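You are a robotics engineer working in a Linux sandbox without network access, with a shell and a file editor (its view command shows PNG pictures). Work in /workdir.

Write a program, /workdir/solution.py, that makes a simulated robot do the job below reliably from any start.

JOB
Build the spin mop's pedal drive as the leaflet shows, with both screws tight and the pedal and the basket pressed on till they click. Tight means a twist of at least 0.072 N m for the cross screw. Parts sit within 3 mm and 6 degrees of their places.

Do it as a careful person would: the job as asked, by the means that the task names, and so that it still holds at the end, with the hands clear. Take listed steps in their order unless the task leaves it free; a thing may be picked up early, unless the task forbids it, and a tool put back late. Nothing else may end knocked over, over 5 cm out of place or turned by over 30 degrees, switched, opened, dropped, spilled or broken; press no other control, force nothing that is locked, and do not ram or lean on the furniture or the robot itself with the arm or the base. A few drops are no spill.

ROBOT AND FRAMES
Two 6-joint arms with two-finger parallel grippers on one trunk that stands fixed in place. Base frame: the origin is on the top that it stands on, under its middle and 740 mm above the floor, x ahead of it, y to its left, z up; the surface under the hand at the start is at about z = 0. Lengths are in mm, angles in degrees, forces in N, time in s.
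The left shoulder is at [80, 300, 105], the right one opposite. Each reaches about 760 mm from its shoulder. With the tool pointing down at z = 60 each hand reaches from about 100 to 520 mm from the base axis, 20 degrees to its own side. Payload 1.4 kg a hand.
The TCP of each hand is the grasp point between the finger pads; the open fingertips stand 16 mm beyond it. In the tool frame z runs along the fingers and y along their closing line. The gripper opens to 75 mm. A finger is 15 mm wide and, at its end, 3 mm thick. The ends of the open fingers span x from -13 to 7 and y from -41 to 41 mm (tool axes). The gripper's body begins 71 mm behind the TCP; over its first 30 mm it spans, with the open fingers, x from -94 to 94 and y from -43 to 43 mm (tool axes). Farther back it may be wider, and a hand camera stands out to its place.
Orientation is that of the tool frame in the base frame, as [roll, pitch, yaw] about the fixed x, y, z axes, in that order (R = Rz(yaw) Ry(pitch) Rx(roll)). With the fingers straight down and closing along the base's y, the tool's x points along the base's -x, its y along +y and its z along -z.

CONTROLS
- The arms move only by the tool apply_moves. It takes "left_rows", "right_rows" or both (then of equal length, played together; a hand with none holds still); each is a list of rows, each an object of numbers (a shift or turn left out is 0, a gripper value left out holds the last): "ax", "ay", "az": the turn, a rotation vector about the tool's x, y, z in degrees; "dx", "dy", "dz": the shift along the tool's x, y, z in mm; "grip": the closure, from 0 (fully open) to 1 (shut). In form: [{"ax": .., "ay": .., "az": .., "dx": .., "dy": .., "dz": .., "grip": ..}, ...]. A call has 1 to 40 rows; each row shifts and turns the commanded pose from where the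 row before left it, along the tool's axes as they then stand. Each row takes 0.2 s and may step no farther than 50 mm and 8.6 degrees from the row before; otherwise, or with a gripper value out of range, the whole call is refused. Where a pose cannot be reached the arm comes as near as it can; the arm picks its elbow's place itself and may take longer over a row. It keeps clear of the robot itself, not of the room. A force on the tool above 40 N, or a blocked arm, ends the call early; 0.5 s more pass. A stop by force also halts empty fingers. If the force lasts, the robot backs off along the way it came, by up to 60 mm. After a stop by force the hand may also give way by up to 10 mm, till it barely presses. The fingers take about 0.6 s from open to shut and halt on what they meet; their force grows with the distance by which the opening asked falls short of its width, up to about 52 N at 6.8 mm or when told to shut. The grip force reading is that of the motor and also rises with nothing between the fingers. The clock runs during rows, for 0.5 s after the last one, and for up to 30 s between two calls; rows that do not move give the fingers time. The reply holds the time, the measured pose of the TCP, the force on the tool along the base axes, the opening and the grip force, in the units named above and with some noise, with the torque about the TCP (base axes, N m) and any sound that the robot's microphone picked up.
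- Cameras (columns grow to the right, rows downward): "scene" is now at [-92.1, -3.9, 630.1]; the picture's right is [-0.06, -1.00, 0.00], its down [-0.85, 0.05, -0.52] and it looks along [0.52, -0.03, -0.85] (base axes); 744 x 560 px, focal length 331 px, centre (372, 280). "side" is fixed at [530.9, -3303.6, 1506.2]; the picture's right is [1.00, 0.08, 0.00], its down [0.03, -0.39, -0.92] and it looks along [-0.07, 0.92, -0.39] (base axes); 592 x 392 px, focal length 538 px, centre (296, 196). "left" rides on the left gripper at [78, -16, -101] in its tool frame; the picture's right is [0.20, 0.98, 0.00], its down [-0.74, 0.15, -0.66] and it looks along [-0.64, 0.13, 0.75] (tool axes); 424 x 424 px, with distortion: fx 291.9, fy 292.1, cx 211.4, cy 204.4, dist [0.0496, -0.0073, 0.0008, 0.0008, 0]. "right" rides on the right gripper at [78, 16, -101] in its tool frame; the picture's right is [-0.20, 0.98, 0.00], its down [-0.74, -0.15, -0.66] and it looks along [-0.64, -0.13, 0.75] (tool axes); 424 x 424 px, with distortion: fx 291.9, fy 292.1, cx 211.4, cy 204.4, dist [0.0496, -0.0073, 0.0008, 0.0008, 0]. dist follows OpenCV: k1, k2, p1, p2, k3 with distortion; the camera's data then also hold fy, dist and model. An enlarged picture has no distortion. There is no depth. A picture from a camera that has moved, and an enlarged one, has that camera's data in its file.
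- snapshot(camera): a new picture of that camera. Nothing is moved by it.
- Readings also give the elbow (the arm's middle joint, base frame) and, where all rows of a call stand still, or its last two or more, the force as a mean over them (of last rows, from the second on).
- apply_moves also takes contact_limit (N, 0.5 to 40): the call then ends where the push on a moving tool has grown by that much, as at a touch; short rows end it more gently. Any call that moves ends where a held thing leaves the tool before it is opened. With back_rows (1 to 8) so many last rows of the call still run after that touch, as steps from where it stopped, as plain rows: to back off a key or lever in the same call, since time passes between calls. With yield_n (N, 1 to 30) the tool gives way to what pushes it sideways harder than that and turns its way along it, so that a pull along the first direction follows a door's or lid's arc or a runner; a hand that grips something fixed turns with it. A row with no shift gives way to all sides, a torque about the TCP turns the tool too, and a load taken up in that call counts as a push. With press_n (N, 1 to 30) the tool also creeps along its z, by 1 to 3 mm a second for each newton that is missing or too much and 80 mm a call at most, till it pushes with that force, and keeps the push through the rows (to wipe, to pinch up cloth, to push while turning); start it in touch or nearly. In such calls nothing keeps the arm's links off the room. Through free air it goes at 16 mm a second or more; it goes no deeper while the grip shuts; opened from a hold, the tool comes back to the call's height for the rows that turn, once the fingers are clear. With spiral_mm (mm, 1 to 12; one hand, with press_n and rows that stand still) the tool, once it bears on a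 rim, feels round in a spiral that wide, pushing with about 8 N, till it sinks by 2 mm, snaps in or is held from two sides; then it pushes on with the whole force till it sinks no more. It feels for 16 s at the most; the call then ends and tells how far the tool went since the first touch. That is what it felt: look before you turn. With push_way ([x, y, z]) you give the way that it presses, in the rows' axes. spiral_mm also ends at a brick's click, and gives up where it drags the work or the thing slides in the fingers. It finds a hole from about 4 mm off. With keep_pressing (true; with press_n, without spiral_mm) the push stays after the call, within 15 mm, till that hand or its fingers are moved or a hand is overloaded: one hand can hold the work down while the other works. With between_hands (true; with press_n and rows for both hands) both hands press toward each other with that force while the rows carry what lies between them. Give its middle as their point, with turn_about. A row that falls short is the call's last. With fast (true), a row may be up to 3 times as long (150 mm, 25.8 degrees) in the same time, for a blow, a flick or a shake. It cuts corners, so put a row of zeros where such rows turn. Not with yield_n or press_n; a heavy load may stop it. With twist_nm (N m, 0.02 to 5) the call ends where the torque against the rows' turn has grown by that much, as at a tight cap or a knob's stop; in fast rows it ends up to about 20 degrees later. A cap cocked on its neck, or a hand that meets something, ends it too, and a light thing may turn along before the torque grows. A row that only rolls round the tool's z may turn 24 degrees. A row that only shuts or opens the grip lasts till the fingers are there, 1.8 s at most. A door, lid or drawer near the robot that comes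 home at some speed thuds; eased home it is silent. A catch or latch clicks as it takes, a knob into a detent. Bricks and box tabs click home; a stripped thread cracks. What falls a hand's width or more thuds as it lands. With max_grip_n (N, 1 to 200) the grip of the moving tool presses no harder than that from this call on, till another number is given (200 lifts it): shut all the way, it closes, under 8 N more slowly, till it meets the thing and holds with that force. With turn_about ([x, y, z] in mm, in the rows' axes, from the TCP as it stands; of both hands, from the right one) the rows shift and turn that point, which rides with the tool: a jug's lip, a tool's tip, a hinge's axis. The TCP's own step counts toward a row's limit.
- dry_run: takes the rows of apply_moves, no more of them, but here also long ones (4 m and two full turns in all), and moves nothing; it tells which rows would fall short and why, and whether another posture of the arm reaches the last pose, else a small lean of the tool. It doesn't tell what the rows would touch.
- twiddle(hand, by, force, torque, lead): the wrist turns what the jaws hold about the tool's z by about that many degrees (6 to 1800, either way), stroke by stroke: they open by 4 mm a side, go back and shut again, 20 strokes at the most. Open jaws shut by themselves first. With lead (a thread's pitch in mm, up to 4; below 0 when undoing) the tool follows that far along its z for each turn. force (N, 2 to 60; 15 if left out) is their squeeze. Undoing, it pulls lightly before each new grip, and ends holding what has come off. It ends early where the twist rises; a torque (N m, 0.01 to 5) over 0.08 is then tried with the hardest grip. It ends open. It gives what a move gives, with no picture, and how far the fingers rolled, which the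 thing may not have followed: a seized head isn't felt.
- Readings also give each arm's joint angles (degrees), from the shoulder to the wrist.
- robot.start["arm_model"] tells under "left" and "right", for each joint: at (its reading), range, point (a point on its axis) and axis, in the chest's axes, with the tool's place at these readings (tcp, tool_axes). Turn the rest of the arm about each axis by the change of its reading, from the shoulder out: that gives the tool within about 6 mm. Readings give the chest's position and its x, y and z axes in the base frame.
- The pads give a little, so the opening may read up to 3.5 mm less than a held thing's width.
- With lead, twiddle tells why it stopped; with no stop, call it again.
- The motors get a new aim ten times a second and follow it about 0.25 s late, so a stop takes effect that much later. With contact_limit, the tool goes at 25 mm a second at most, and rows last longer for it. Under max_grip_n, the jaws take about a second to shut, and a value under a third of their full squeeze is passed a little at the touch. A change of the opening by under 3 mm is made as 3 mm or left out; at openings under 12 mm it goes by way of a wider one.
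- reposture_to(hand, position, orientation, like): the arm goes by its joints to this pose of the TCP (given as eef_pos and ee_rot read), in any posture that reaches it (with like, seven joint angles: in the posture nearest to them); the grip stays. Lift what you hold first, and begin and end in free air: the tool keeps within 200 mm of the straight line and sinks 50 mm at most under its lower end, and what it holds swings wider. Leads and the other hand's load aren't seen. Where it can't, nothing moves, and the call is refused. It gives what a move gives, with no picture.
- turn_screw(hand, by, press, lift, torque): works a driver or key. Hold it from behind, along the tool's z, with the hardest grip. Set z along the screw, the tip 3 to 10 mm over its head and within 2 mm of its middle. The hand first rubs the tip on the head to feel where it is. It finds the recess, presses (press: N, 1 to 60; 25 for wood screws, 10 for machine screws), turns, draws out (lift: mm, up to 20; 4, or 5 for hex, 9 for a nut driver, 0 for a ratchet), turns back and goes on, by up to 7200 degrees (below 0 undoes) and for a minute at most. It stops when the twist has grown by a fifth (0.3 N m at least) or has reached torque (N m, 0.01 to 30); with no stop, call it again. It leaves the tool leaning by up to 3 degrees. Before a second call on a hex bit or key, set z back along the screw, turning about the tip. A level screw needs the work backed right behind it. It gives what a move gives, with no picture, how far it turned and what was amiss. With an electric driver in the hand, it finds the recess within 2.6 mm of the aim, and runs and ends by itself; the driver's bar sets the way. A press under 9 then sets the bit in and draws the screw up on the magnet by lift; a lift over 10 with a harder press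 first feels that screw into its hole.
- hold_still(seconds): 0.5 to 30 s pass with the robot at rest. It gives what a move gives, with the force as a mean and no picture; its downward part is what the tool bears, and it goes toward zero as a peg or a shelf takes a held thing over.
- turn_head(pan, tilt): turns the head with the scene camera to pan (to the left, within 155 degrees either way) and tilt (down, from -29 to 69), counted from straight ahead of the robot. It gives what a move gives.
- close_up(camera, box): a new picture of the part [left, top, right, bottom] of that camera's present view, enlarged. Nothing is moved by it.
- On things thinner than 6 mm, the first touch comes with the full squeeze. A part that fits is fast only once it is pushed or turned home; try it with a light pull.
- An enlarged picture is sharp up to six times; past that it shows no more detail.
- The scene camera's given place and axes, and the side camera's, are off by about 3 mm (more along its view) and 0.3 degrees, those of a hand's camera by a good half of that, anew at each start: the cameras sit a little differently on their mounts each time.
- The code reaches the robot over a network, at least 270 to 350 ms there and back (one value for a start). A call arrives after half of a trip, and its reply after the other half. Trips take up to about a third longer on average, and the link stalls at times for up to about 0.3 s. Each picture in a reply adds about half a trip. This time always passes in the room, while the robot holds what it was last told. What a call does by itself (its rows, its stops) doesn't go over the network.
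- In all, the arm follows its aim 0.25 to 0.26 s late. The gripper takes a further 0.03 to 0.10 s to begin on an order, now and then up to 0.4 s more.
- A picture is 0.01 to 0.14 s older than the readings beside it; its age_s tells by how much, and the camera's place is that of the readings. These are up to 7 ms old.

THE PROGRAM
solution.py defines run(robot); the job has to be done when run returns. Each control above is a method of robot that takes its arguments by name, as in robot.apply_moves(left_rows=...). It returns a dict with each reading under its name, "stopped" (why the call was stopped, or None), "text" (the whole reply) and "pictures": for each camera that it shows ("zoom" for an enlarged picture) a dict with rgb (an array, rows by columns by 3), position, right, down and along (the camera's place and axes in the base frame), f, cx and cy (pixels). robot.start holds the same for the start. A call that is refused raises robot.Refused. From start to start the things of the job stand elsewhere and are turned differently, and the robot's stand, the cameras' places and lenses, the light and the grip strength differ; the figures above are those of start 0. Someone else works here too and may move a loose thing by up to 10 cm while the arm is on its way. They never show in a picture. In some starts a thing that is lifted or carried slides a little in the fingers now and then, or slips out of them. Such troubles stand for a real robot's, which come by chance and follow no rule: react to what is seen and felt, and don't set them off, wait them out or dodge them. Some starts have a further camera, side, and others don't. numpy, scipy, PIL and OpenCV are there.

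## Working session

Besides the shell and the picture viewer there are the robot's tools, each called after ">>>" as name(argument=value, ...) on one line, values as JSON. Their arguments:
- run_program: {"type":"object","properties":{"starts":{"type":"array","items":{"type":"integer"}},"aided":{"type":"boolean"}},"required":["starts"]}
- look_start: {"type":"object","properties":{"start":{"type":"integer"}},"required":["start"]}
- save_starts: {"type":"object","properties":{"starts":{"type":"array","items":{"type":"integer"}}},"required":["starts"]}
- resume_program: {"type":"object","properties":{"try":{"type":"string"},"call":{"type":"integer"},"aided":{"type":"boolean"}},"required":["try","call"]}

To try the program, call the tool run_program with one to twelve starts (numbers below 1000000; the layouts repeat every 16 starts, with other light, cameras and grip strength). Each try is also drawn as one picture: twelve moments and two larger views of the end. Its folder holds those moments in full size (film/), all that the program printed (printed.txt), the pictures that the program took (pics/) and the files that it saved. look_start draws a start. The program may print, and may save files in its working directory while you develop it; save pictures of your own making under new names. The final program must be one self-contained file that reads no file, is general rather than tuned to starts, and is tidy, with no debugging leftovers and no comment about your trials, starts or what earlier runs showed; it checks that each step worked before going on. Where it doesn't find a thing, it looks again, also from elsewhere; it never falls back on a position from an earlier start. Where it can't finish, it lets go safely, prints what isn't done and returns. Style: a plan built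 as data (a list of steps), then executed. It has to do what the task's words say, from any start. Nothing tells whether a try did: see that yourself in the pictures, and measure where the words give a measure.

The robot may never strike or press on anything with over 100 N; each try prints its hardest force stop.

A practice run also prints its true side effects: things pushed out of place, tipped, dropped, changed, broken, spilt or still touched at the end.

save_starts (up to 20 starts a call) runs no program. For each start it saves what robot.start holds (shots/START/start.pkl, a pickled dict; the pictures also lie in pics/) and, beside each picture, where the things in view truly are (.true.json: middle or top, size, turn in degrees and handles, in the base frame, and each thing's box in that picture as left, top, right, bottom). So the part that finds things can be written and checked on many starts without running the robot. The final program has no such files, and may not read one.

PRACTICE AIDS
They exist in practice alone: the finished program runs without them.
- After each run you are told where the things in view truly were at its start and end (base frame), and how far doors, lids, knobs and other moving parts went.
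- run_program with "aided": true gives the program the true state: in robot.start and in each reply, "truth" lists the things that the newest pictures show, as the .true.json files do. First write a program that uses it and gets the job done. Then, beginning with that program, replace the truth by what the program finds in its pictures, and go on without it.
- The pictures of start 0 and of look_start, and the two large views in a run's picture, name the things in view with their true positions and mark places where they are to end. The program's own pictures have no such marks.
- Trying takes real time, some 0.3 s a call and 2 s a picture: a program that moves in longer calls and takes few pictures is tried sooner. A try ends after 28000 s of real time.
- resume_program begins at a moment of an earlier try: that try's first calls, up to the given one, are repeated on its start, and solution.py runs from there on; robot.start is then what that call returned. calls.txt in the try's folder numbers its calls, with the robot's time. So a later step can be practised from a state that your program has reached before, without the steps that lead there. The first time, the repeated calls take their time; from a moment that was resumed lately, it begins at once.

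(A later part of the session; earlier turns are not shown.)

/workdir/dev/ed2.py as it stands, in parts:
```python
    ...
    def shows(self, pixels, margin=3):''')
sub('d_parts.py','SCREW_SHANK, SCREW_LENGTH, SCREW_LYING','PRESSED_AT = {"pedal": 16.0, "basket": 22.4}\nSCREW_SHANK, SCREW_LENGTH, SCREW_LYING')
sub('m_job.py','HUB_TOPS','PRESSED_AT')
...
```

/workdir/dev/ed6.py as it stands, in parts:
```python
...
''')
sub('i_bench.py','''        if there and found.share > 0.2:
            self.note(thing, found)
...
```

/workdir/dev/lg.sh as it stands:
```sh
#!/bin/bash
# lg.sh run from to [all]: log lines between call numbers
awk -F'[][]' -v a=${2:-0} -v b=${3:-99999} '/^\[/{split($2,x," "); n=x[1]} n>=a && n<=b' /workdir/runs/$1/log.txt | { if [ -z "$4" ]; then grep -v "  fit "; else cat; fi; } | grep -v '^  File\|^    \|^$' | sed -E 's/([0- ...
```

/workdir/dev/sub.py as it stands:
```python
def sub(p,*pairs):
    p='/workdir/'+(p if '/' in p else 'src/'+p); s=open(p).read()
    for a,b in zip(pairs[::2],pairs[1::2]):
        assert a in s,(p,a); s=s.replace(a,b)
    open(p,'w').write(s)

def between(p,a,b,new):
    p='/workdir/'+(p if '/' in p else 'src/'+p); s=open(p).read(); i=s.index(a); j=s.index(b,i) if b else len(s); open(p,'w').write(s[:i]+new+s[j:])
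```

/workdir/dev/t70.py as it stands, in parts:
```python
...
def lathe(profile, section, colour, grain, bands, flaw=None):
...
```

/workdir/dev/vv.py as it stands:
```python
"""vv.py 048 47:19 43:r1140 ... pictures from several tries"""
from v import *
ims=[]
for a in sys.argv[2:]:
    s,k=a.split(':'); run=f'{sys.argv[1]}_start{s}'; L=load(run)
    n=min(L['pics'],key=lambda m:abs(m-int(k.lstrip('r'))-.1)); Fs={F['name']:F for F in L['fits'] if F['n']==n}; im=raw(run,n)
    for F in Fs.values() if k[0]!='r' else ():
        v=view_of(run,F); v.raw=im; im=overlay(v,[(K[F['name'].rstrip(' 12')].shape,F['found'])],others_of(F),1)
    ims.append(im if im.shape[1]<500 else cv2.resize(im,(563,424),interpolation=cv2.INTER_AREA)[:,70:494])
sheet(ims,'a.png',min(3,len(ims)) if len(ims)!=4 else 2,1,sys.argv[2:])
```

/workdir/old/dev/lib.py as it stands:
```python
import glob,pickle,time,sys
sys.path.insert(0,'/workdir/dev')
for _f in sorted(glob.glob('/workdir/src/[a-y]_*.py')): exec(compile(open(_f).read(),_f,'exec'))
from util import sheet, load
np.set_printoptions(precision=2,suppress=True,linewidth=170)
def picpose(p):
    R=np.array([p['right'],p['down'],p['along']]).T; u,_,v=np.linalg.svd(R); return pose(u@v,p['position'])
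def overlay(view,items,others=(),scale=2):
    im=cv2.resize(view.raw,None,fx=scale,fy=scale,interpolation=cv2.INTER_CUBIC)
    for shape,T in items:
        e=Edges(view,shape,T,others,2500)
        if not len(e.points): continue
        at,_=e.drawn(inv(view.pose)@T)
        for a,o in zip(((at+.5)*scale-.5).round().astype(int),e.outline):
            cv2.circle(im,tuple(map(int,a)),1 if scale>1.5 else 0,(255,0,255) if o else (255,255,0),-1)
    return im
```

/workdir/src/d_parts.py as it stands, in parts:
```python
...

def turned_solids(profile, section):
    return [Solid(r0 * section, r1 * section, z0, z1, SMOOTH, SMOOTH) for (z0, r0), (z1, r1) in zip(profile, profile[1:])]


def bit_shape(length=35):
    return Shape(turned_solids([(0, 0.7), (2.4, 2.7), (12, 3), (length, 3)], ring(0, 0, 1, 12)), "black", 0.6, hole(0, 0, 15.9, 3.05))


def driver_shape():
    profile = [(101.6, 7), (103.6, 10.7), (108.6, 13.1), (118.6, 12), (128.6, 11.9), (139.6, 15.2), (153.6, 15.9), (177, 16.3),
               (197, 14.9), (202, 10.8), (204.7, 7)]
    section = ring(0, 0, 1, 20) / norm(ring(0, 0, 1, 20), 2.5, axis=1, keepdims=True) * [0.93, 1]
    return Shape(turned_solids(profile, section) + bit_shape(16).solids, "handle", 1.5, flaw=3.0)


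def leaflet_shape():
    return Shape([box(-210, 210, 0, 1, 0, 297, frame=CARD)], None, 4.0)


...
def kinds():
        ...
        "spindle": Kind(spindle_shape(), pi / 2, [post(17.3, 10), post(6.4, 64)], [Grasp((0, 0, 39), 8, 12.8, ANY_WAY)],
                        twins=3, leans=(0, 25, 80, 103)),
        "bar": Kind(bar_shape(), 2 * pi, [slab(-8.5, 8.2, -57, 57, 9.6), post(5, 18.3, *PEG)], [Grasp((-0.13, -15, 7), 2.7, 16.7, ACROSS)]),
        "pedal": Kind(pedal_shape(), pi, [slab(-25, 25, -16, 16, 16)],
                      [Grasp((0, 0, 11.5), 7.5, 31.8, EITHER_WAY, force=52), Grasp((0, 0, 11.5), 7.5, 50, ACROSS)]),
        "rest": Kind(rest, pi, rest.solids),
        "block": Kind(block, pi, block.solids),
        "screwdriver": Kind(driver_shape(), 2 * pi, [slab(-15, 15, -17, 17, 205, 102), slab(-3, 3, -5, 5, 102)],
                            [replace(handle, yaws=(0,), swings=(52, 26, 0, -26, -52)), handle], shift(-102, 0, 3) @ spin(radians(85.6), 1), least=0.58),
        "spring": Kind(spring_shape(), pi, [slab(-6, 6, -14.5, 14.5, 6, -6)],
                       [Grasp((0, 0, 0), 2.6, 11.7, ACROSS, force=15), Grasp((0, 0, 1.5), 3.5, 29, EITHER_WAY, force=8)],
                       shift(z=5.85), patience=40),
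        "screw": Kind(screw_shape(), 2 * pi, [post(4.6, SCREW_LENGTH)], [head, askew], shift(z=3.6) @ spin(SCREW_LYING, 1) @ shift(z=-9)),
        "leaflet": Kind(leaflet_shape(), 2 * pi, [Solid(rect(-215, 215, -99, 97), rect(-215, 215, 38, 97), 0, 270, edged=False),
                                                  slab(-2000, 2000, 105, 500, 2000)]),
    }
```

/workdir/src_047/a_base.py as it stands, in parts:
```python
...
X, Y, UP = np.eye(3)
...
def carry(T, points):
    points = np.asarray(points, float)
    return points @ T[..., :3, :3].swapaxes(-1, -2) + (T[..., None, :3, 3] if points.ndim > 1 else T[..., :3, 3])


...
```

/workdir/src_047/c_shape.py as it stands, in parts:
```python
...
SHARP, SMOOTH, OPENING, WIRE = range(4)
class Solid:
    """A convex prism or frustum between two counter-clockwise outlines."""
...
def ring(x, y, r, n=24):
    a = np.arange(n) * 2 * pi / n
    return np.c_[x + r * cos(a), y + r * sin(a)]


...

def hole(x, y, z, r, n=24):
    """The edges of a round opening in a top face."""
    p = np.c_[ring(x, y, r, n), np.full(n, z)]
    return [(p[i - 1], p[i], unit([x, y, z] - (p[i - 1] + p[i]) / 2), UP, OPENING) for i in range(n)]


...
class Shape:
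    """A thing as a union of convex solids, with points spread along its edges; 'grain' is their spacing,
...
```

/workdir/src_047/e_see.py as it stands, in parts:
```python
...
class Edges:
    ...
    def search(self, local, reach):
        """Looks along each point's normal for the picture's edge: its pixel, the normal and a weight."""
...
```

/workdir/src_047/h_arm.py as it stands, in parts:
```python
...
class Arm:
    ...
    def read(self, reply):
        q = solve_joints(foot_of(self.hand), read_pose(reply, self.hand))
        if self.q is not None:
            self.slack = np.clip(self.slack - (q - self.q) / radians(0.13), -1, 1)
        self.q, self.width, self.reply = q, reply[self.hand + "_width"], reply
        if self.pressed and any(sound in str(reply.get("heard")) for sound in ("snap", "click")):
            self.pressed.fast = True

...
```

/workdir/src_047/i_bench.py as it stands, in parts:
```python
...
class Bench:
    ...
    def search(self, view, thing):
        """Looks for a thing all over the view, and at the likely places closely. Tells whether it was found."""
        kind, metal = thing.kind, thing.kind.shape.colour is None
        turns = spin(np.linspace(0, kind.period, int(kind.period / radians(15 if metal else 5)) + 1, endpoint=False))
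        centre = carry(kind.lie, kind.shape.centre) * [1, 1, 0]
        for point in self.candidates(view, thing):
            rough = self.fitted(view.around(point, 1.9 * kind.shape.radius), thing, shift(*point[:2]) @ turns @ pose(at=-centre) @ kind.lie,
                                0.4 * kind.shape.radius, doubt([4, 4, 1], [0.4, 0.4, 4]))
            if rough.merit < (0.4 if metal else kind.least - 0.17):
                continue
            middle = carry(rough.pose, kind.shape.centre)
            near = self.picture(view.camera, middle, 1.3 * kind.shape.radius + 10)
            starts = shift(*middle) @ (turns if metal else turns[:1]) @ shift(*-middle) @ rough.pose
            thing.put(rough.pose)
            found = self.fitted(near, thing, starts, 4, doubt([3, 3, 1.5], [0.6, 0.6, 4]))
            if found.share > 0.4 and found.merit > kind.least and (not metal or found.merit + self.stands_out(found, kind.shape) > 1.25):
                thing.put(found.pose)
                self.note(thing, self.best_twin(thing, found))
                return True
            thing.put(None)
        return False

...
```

```bash
cd /workdir && python - <<'E'
import sys; sys.path.insert(0,'dev')
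from sub import *
between('d_parts.py','def turned_solids','def leaflet_shape','''def bit_shape(length=35):
    solids, edges = lathe([(0, 0.7), (2.4, 2.7), (12, 3), (length, 3)], ring(0, 0, 1, 12))
    return Shape(solids, "black", 0.6, edges + hole(0, 0, 15.9, 3.05))


def driver_shape():
    profile = [(103.1, 9.1), (104.8, 11.4), (109.6, 13), (120, 11.8), (126.9, 12.3), (141.4, 15), (153.4, 15.9), (175, 16),
               (188, 15.9), (197, 15.3), (200.7, 12.7), (203.7, 6.7)]
    section = ring(0, 0, 1, 20) / norm(ring(0, 0, 1, 20), 2.7, axis=1, keepdims=True) * [0.96, 1]
    (solids, edges), bit = lathe(profile, section, bands=(4, 8)), bit_shape(16)
    return Shape(solids + bit.solids, "handle", 1.5, edges + bit.lines, flaw=3.0)


''')
sub('c_shape.py','''def hole(x, y, z, r, n=24):''','''def lathe(profile, section, bands=()):
    """The solids and the edges of a turned thing; 'bands' numbers the points of its profile at which the colour changes."""
    solids = [Solid(r0 * section, r1 * section, z0, z1, edged=False) for (z0, r0), (z1, r1) in zip(profile, profile[1:])]
    n, edges = len(section), []
    faces = [[-UP] * n] + [solid.normals for solid in solids] + [[UP] * n]
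    rings = [np.c_[r * section, np.full(n, z)] for z, r in profile]
    for k, i in product(range(len(rings)), range(n)):
        edges.append((rings[k][i - 1], rings[k][i], faces[k][(i - 1) % n], faces[k + 1][(i - 1) % n], SHARP if k in bands else SMOOTH))
        if k:
            edges.append((rings[k - 1][i], rings[k][i], faces[k][(i - 1) % n], faces[k][i], SMOOTH))
    return solids, edges


def hole(x, y, z, r, n=24):''')
sub('d_parts.py',', least=0.58)',', leans=())')
sub('i_bench.py','''        centre = carry(kind.lie, kind.shape.centre) * [1, 1, 0]
''','''        centre = carry(kind.lie, max(kind.shape.solids or [kind.shape], key=lambda bulk: bulk.radius).centre) * [1, 1, 0]
''')
E
dev/lg.sh 048_start35 745 1010 all | grep -v "settled\|fit scene\|fit.*cover" | sed -E 's/reply apply_moves (.{80}).*/\1/' | cut -c1-130 | head -70; cd dev;  python t47.py 048_start35 "cross screw" | grep -v "driver\|441" | awk '$1>745' | cut -d' ' -f1,4- | uniq -f1 | head -20
```

```text
[745 1084s] under 0.83 12.05 13.58 0.06
[745 1084s] === STATE 7 screw 1 wall 50.4
[745 1084s] screw 1 direct inf relay 17.72
[749 1090s] dry right hand would fall short: row 15, 18, 19 (row 15: the arm would meet the robot's body; short by 17.0 mm and 0.0
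[749 1090s] BARRED right 14 14 [ 48. -9. 55. -32. 15. -49.]
[749 1090s] screw 1 direct inf relay 19.68
[751 1093s] dry left hand would fall short: row 22 (row 22: the arm would meet the robot's body; short by 10.0 mm and 0.0 degrees;
[751 1093s] BARRED left 21 17 [-80. 39. -12. -39. -12. 77.]
[751 1093s] screw 1 direct inf relay 20.03
[753 1095s] dry right hand would fall short: row 26 (row 26: the arm would meet the robot's body; short by 6.0 mm and 0.0 degrees;
[753 1095s] BARRED right 25 21 [ 71. -9. 51. -32. 4. -24.]
[753 1095s] screw 1 direct inf relay 20.55
[755 1097s] dry right hand would fall short: row 32, 36 (row 32: the arm would meet the robot's body; short by 25.0 mm and 0.0 deg
[755 1097s] BARRED right 31 31 [ 90. -15. 52. -24. 10. 87.]
[755 1097s] screw 1 direct inf relay 21.69
[757 1100s] dry right hand would fall short: row 12, 16 (row 12: the arm would meet the robot's body; short by 5.0 mm and 0.0 degr
[757 1100s] BARRED right 11 11 [ 70. -12. 52. -27. -4. -74.]
[757 1100s] screw 1 direct inf relay 22.40
[759 1102s] dry left hand would fall short: row 21 (row 21: the arm would meet the robot's body; short by 7.0 mm and 0.0 degrees; 
[759 1102s] BARRED left 20 16 [-75. 41. -7. -41. -30. 98.]
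[759 1102s] screw 1 direct inf relay 22.75
[763 1109s] fit left screw 1 0.83/0.82 sh1.00 d [ 0.9 0.2 -0. ] r [ 0.4 0. -1.7]
[765 1111s] dry left hand would fall short: row 8, 11, 12 (row 8: the arm would meet the robot's body; short by 6.0 mm and 0.0 deg
[765 1111s] BARRED left 7 7 [-82. 27. 9. -68. -29. -43.]
[765 1111s] screw 1 direct inf relay 23.49
[769 1118s] dry right hand would fall short: row 15, 18, 19 (row 15: the arm would meet the robot's body; short by 6.0 mm and 0.0 
[769 1118s] BARRED right 14 14 [ 63. -12. 53. -32. 7. -41.]
[769 1118s] screw 1 direct inf relay 23.86
[771 1120s] dry right hand would fall short: row 29, 33 (row 29: the arm would meet the robot's body; short by 34.0 mm and 0.0 deg
[771 1120s] BARRED right 28 28 [ 84. -16. 53. -28. 14. 68.]
[771 1120s] screw 1 direct inf relay 24.28
[773 1122s] dry left hand would fall short: row 18, 22 (row 18: the arm would meet the robot's body; short by 4.0 mm and 0.0 degre
[773 1122s] BARRED left 17 17 [-86. 32. -1. -43. 4. 107.]
[773 1122s] screw 1 direct inf relay 24.92
[777 1130s] fit left screw 1 0.89/0.85 sh1.00 d [-0.3 0.4 0. ] r [ 4.3 0.8 -2.6]
[779 1131s] dry left hand would fall short: row 11, 15 (row 11: the arm would meet the robot's body; short by 14.0 mm and 0.0 degr
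[779 1131s] BARRED left 10 10 [-86. 29. 4. -56. -24. -72.]
[779 1131s] screw 1 direct inf relay 25.85
[783 1138s] dry right hand would fall short: row 12, 16 (row 12: the arm would meet the robot's body; short by 6.0 mm and 0.0 degr
[783 1138s] BARRED right 11 11 [ 74. -16. 53. -23. -7. -103.]
[783 1138s] screw 1 direct inf relay 25.49
[787 1146s] fit right screw 1 0.58/0.61 sh1.00 d [-0.2 -0. -2.6] r [-1. 1.1 2. ]
[787 1146s] fit right screw 1 0.60/0.63 sh1.00 d [ 0. -0. -0.1] r [-1.4 -0.1 0.3]
[787 1146s] fit right screw 1 0.58/0.61 sh1.00 d [-0.2 -0. -2.6] r [-1. 1.1 2. ]
[788 1146s] fit right screw 1 0.71/0.74 sh1.00 d [-0.2 0. -3.8] r [-1.6 2.4 2.4]
[788 1146s] fit right screw 1 0.69/0.74 sh1.00 d [-0. 0. -0.] r [-4.5 0.2 1. ]
[788 1146s] fit right screw 1 0.71/0.74 sh1.00 d [-0.2 0. -3.8] r [-1.6 2.4 2.4]
[790 1150s] fit right screw 1 0.72/0.65 sh0.95 d [ 0.4 -0.6 -0.1] r [-0.1 2.2 -1.5]
[790 1150s] fit right screw 1 0.73/0.63 sh0.96 d [-0. -0. 0.] r [-0. 0.1 -0. ]
[790 1150s] fit right screw 1 0.72/0.65 sh0.95 d [ 0.4 -0.6 -0.1] r [-0.1 2.2 -1.5]
[798 1163s] pick miss [-1.09 -0.25 -3.63]
[799 1164s] closed 0.0
[803 1170s] TROUBLE the fingers missed the screw 1 
[806 1175s] screw 1 direct inf relay 25.91
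[808 1177s] dry right hand would fall short: row 32, 36 (row 32: the arm would meet the robot's body; short by 24.0 mm and 0.0 deg
[808 1177s] BARRED right 31 31 [ 79. -13. 51. -22. 18. 98.]
[808 1177s] screw 1 direct inf relay 26.26
[812 1183s] dry left hand would fall short: row 22 (row 22: the arm would meet the robot's body; short by 9.0 mm and 0.0 degrees; 
[812 1183s] BARRED left 21 17 [-77. 44. -16. -36. -22. 72.]
[812 1183s] screw 1 direct inf relay 27.75
[814 1186s] dry left hand would fall short: row 32, 36 (row 32: the arm would meet the robot's body; short by 31.0 mm and 0.0 degr
[814 1186s] BARRED left 31 31 [ -93. 31. -1. -43. -5. -115.]
[814 1186s] screw 1 direct inf relay 28.32
[818 1192s] fit left screw 1 0.61/0.66 sh1.00 d [-0.7 -6.4 0.1] r [ 0.8 -2.9 15.3]
[818 1192s] fit left screw 1 0.94/0.90 sh1.00 d [ 0.2 -0.7 0.3] r [-0.6 3.6 4.1]
[818 1192s] fit left screw 1 0.93/0.87 sh1.00 d [-0.5 -7.2 0.4] r [ 5.9 1.6 18.4]
[820 1194s] dry left hand would fall short: row 9, 13 (row 9: the arm would meet the robot's body; short by 24.0 mm and 0.0 degree
[820 1194s] BARRED left 8 8 [-92. 27. 7. -69. 0. -25.]
[820 1194s] screw 1 direct inf relay 26.09
[826 1205s] fit right screw 1 0.80/0.72 sh1.00 d [-0.4 -0.4 -0.7] r [-2. 0.9 0.7]
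763 [  73. -166.    3.  -58.]
818 [  73. -173.    3.  -81.]
870 [  71. -175.    3.  -50.]
949 [  69. -180.    3.  -55.]
993 [  71. -181.    3. -164.]
```

```bash
cd /workdir && dev/lg.sh 048_start35 822 1010 all | grep  "pick miss\|closed\|TROUBLE\|fit right screw" | awk '{k=$1 $3} k!=p{print} {p=k}' | cut -c1-110 | head -40; cd dev; cat c.py; python c.py 048_start35 789 800 | cut -c1-200;  python vv.py 048 35:787 35:790 35:818
```

```text
[826 1205s] fit right screw 1 0.80/0.72 sh1.00 d [-0.4 -0.4 -0.7] r [-2. 0.9 0.7]
[828 1208s] fit right screw 1 0.81/0.73 sh0.87 d [0.2 0.3 2.1] r [ 0.6 -1.5 0.1]
[835 1219s] pick miss [ 0.08 -1.77 -2.01]
[836 1221s] closed 2.4
[840 1226s] TROUBLE the fingers missed the screw 1 
[859 1259s] pick miss [-2.8 -2.41 -2.42]
[860 1260s] closed 15.1
[871 1281s] TROUBLE the screw 1 is not where it was seen 
[925 1358s] fit right screw 1 0.77/0.75 sh1.00 d [0.3 0.3 2.2] r [-1.3 0.5 -0.5]
[927 1361s] fit right screw 1 0.65/0.61 sh1.00 d [-0.5 0.7 3.6] r [-1.2 -0.1 -0.5]
[936 1375s] pick miss [ 1.47 0.5 -4.13]
[937 1376s] closed 2.2
[941 1382s] TROUBLE the fingers missed the screw 1 
[959 1414s] fit right screw 1 0.74/0.74 sh1.00 d [-1. -2.7 0.5] r [-1.4 0.6 -4. ]
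[961 1416s] fit right screw 1 0.75/0.70 sh1.00 d [-0.6 0.2 0.9] r [-1.1 -0.1 -4. ]
[974 1440s] pick miss [-3.86 -1.23 -4.92]
[975 1442s] closed 2.4
[980 1449s] TROUBLE the fingers missed the screw 1 
[1003 1486s] fit right screw 1 0.79/0.79 sh1.00 d [-0.3 -2.7 0.3] r [-1.4 0. -1. ]
[1006 1492s] TROUBLE the right arm was stopped: too near the body 
"""c.py run first last : aims and readings"""
from lib import *
L=load(sys.argv[1]); a,b=map(int,sys.argv[2:4]); prev={}
for n,name,k,r in L['calls']:
    if 'aim' not in k:
        if a<=n<=b: print(n,name,k,r.get('stopped'))
        continue
    h=k['hand']; p=prev.get(h); prev[h]=k
    if a<=n<=b and p: print(n,k['rows'],'daim',degrees(k['aim']-p['aim']).round(1),'dq',degrees(k['q']-p['q']).round(1),'lag',degrees(k['q']-k['aim']).round(1),'dp',(k['tool'][:3,3]-p['tool'][:3,3]).round(1),'F',np.array(r[h+'_contact_force']).round(0),'w',r[h+'_width'])
789 6 daim [  1.6  -6.4   8.1 -10.    0.5  -1.8] dq [ 2.  -5.2  7.8 -9.4  0.7 -1.8] lag [ 0.   0.4 -0.5  0.4 -0.3  0.1] dp [ -8.3  -0.2 -22.5] F [2. 2. 2.] w 19.1
791 7 daim [-0.   0.4 -0.5  0.5 -1.2  0.1] dq [ 0.1 -0.   0.  -0.1 -0.5 -0.1] lag [ 0.2 -0.   0.  -0.2  0.4 -0.1] dp [ 0.4 -0.1 -0.4] F [ 1.  1. -0.] w 19.1
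792 7 daim [ 0.   0.   0.  -0.2 -0.3 -0.1] dq [-0.2  0.1 -0.   0.2 -0.4  0.1] lag [0.  0.  0.  0.3 0.4 0.1] dp [ 0.7 -1.3  0.2] F [ 1.  1. -0.] w 19.1
793 3 daim [-0.   1.8  0.   0.1  0.4  0.1] dq [-0.1  1.3  0.1 -0.1 -0.1  0. ] lag [-0.  -0.5  0.   0.1 -0.1  0. ] dp [-0.3 -1.7 -3.1] F [0. 0. 2.] w 19.1
794 3 daim [ 0.   1.5 -0.   0.   0.  -0. ] dq [-0.   1.6  0.  -0.1  0.1  0.2] lag [-0.1 -0.3  0.1 -0.  -0.1  0.2] dp [-0.6 -2.  -3.5] F [-1.  1.  1.] w 19.1
795 3 daim [ 0.   1.5 -0.   0.  -0.  -0.1] dq [ 0.1  1.7 -0.   0.  -0.1 -0.2] lag [-0.  -0.1  0.1  0.  -0.1  0.2] dp [-0.8 -2.1 -3.3] F [-1. -0.  0.] w 19.1
796 3 daim [-0.   1.5  0.  -0.   0.   0.1] dq [ 0.2  0.9  0.   0.1 -0.1 -0.1] lag [ 0.2 -0.7  0.1  0.1 -0.3  0. ] dp [-0.5 -1.6 -1.8] F [-0. -3.  2.] w 19.1
797 3 daim [-0.1  1.5 -0.  -0.   0.   0. ] dq [-0.4  1.3 -0.6  0.4  0.2  0.1] lag [-0.1 -0.9 -0.5  0.6 -0.1  0.1] dp [ 0.4 -0.1 -0.6] F [0. 0. 5.] w 19.1
798 1 daim [-0.1 -0.9 -0.5  0.5 -0.1  0. ] dq [-0.1  0.  -0.1  0.1  0.1  0.1] lag [-0.1  0.  -0.1  0.2  0.1  0.1] dp [0.3 0.  0.4] F [-0.  1.  1.] w 19.1
799 1 daim [0. 0. 0. 0. 0. 0.] dq [-0.  -0.1 -0.1  0.7 -0.1  0.1] lag [-0.1 -0.1 -0.2  0.9 -0.1  0.2] dp [-0.5 -1.8  1.8] F [1. 1. 1.] w 0.0
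800 1 daim [-0.1 -0.1 -0.2  0.8 -0.   0.2] dq [ 0.1  0.  -0.   0.1 -0.1 -0.1] lag [ 0.1 -0.  -0.   0.1 -0.1 -0. ] dp [-0.  -0.1  0.1] F [0. 0. 1.] w 0.0
```

View /workdir/pics/a.png

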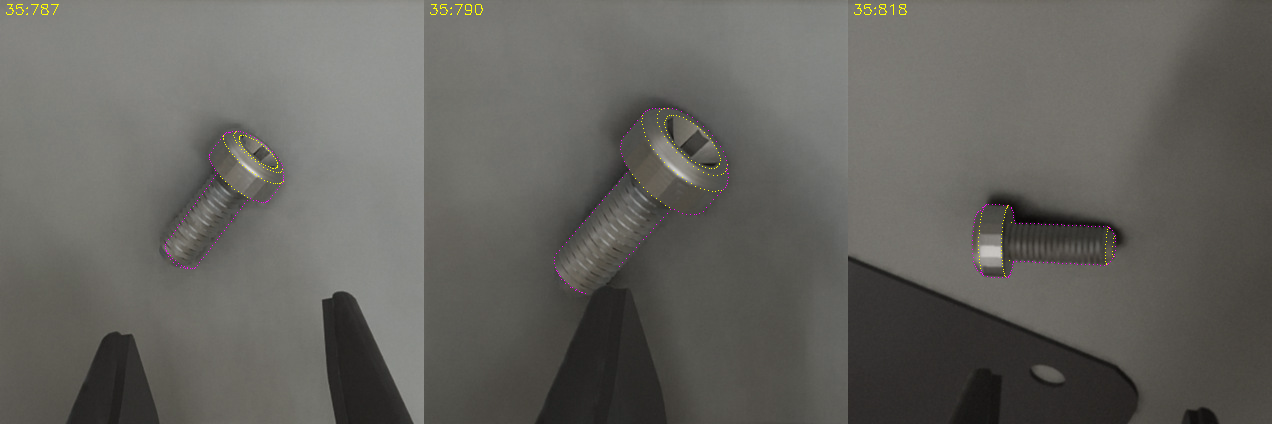

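```bash
cd /workdir && python - <<'E' | cut -c1-170
import re
for s in (32,33,34,36,38,39,40,42,43,46,47):
    t=open(f'runs/048_start{s}/log.txt').read(); t=t[t.index('STATE 7'):]; t=t.split('STATE 9')[0]; o=[]
    for m in re.finditer(r'pick miss \[(.*?)\]\n.*closed ([\d.]+)\n(.*)',t):
        h=re.search(r'held.* d \[(.*?)\]',m[3]); f=lambda x:','.join(f'{float(v):.0f}' for v in x.split()).replace('-0','0')
        o.append(f'{f(m[1])} w{m[2]} h{f(h[1]) if h else "-"}')
    print(s,' | '.join(o))
E
for s in 34 35 43 46; do echo "== $s"; a=$(grep -m1 "STATE 6" runs/048_start$s/log.txt | sed -E 's/\[([0-9]+) .*/\1/'); b=$(grep -m1 "STATE 7" runs/048_start$s/log.txt | sed -E 's/\[([0-9]+) .*/\1/'); dev/lg.sh 048_start$s $a $b | grep "sunk\|TROUBLE\|tilt\|under" | sed -E 's/\[ /[/g; s/^\[([0-9]+) [0-9]+s\] /\1 /' | awk '/sunk/{printf "%s>%s%s,%s,%s] ",$1,$3,$4,$5,$6; next} {print substr($0,1,90)}'; done | cut -c1-420
```

```text
32 1,0,-1 w7.8 h-1,-1,2 | 2,-2,3 w7.8 h-1,0,1 | 2,2,-1 w7.5 h3,0,-2
33 0,0,0 w7.8 h-2,-1,3 | 1,-1,1 w7.8 h-2,0,1
34 1,1,2 w7.8 h-1,0,1 | 0,0,1 w7.8 h-1,0,1 | 0,1,3 w2.9 h- | -1,0,0 w7.8 h-3,0,2
36 1,0,1 w7.6 h-2,0,2 | 2,0,1 w7.6 h-2,0,2
38 0,0,3 w7.7 h0,0,-1 | 1,0,-1 w7.7 h0,0,0 | -1,1,0 w7.7 h-1,-1,2
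39 2,2,1 w7.8 h0,0,2 | 0,-1,3 w8.1 h1,0,0 | 1,0,1 w7.8 h-2,-1,3
40 1,2,-1 w8.0 h2,0,-1 | 0,0,0 w8.0 h0,0,-1
42 2,2,3 w7.8 h1,0,0 | 0,0,1 w7.8 h-2,0,2 | 1,-1,2 w7.8 h2,0,-2 | 1,1,-1 w7.6 h0,0,0
43 -3,1,3 w7.7 h1,0,-1 | 1,0,1 w7.7 h-1,1,2 | 0,0,2 w8.0 h-1,-1,0 | 0,0,0 w7.7 h0,0,-1
46 0,0,1 w8.3 h0,1,-1
47 0,0,0 w7.6 h-1,-1,2 | -1,0,-1 w7.6 h-1,-1,0
== 34
527 cover left tilt 38.87 q [-64. 50. -56. -16. 33. 55.]
540>27.0[-0.9,0.4,31.6] 556>27.0[-1.7,2.4,32.6] 572>27.0[0.6,0.3,32.9] 591>27.0[-2.4,2.1,32.1] 604>27.0[-0.,1.9,31.7] 617>27.0[-0.3,-0.9,30.9] 620 TROUBLE the cover does not go into its place 
627 cover left tilt 41.96 q [-66. 51. -56. -16. 37. 57.]
636>27.0[-1.6,2.9,33.8] 656>27.0[-1.5,1.7,31.7] 672>27.0[1.1,0.4,32.3] 688>27.0[-0.9,-0.1,31.8] 706>27.0[-0.,2.8,32.1] 719>27.0[0.5,-0.9,31.8] 722 TROUBLE the cover does not go into its place 
819 cover right tilt 29.65 q [32. -9. 24. -46. -10. -15.]
826>27.0[1.4,-0.3,27.3] 830>-3[-3.4,-1.1,1.7] 834>-3[-8.6,-2.5,0.6] 842 under 0.74 12.83 14.81 1.24
846 under 0.90 14.37 15.05 1.64
850 under 1.0 14.18 15.20 1.21
850 TROUBLE the cover is not seen in its place 
855 under 0.80 12.71 14.88 1.26
859 under 1.0 18.57 15.07 1.47
863 under 0.80 14.98 14.89 1.74
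884 cover right tilt 0.78 q [26. 21. -11. -13. 1. -12.]
895>27.0[0.7,0.5,26.5] 902>-3[1.3,0.3,0.4] 910 under 0.93 12.72 13.49 0.20
== 35
525 cover right tilt 46.12 q [42. 4. 19. -67. -13. -16.]
535>27.0[6.2,2.2,32.2] 544>27.0[6.1,1.5,32.1] 558>27.0[8.6,3.,31.7] 567>27.0[5.8,2.3,32.3] 576>27.0[6.7,2.8,32.3] 585>27.0[5.,1.4,32.5] 588 TROUBLE the cover does not go into its place 
594 cover right tilt 44.86 q [42. 4. 19. -64. -15. -19.]
605>27.0[9.8,2.5,31.5] 618>27.0[7.4,1.8,32.] 629>27.0[6.1,1.5,32.1] 637>27.0[6.8,1.9,32.] 648>27.0[5.,2.8,32.2] 657>27.0[6.4,1.4,32.2] 660 TROUBLE the cover does not go into its place 
723 cover left tilt 23.50 q [-47. 38. -38. -18. 17. 43.]
731>27.0[-1.5,2.,26.9] 737>-3[-0.5,0.9,0.6] 745 under 0.83 12.05 13.58 0.06
== 43
409 cover left tilt 39.36 q [-64. 47. -51. -15. 35. 61.]
427>27.0[-0.3,1.4,24.5] 430>-3[-4.1,3.1,20.6] 433>-3[-4.,4.3,21.7] 437>-3[-7.5,9.,20.1] 441>-3[-7.3,5.8,20.] 445>-3[-8.,13.4,20.3] 449>-3[-8.3,7.7,20.4] 455>-3[-10.7,14.5,10.5] 455 TROUBLE the housing has moved 
462 cover left tilt 38.65 q [-64. 45. -48. -18. 34. 60.]
475>27.0[-1.3,0.7,31.2] 488>27.0[-2.2,3.3,32.2] 499>27.0[-0.6,3.5,32.4] 516>27.0[-3.7,5.,32.4] 529>27.0[-1.3,4.,31.9] 538>27.0[-1.3,1.8,32.3] 541 TROUBLE the cover does not go into its place 
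609 cover left tilt 41.23 q [-63. 51. -57. -19. 34. 52.]
621>27.0[-0.2,0.6,27.5] 625>-3[0.3,1.,6.] 629>-3[-0.1,1.2,6.2] 635>-3[-2.5,4.1,4.5] 639>-3[-2.9,1.6,5.7] 643>-3[-3.5,5.6,4.8] 646>-3[-3.3,2.7,11.] 649>-3[-5.,7.7,10.5] 657 under 0.52 16.68 16.69 2.30
661 under 0.42 16.37 16.45 2.42
665 under 0.44 12.79 16.58 2.44
665 TROUBLE the cover is not seen in its place 
670 under 0.52 15.36 17.18 2.47
674 under 0.60 12.90 16.67 2.52
678 under 0.59 13.97 16.67 2.37
701 cover right tilt 7.06 q [25. 14. -3. -19. -3. -29.]
711>27.0[2.1,0.7,27.4] 715>-3[0.1,0.4,1.7] 721>-3[0.5,-0.3,-1.3] 729 under 0.87 12.20 13.61 0.12
== 46
367 cover left tilt 14.76 q [-37. 32. -26. -14. -7. -23.]
380>27.0[1.,0.6,31.8] 391>27.0[1.2,0.7,31.7] 402>27.0[2.8,0.6,32.3] 413>27.0[0.7,1.1,32.7] 424>27.0[1.3,2.6,25.8] 429>-3[1.6,1.5,3.3] 433>-3[2.8,1.7,3.2] 437>-3[3.4,4.6,2.8] 441>-3[4.4,2.2,3.4] 445>-3[4.5,5.3,2.9] 449>-3[5.3,0.1,3.] 453>-3[4.9,5.7,3.] 461 under 0.52 15.54 17.16 2.00
465 under 0.59 11.22 17.58 2.30
469 under 0.62 14.09 17.18 2.46
469 TROUBLE the cover is not seen in its place 
474 under 0.56 15.31 16.71 2.14
478 under 0.50 15.58 17.60 2.15
482 under 0.88 16.60 17.22 2.34
505 cover left tilt 23.11 q [-35. 23. -14. -26. -10. -24.]
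516>27.0[-1.5,-1.,25.9] 522>-3[0.9,-0.2,1.] 530 under 0.87 14.07 13.29 0.13
```

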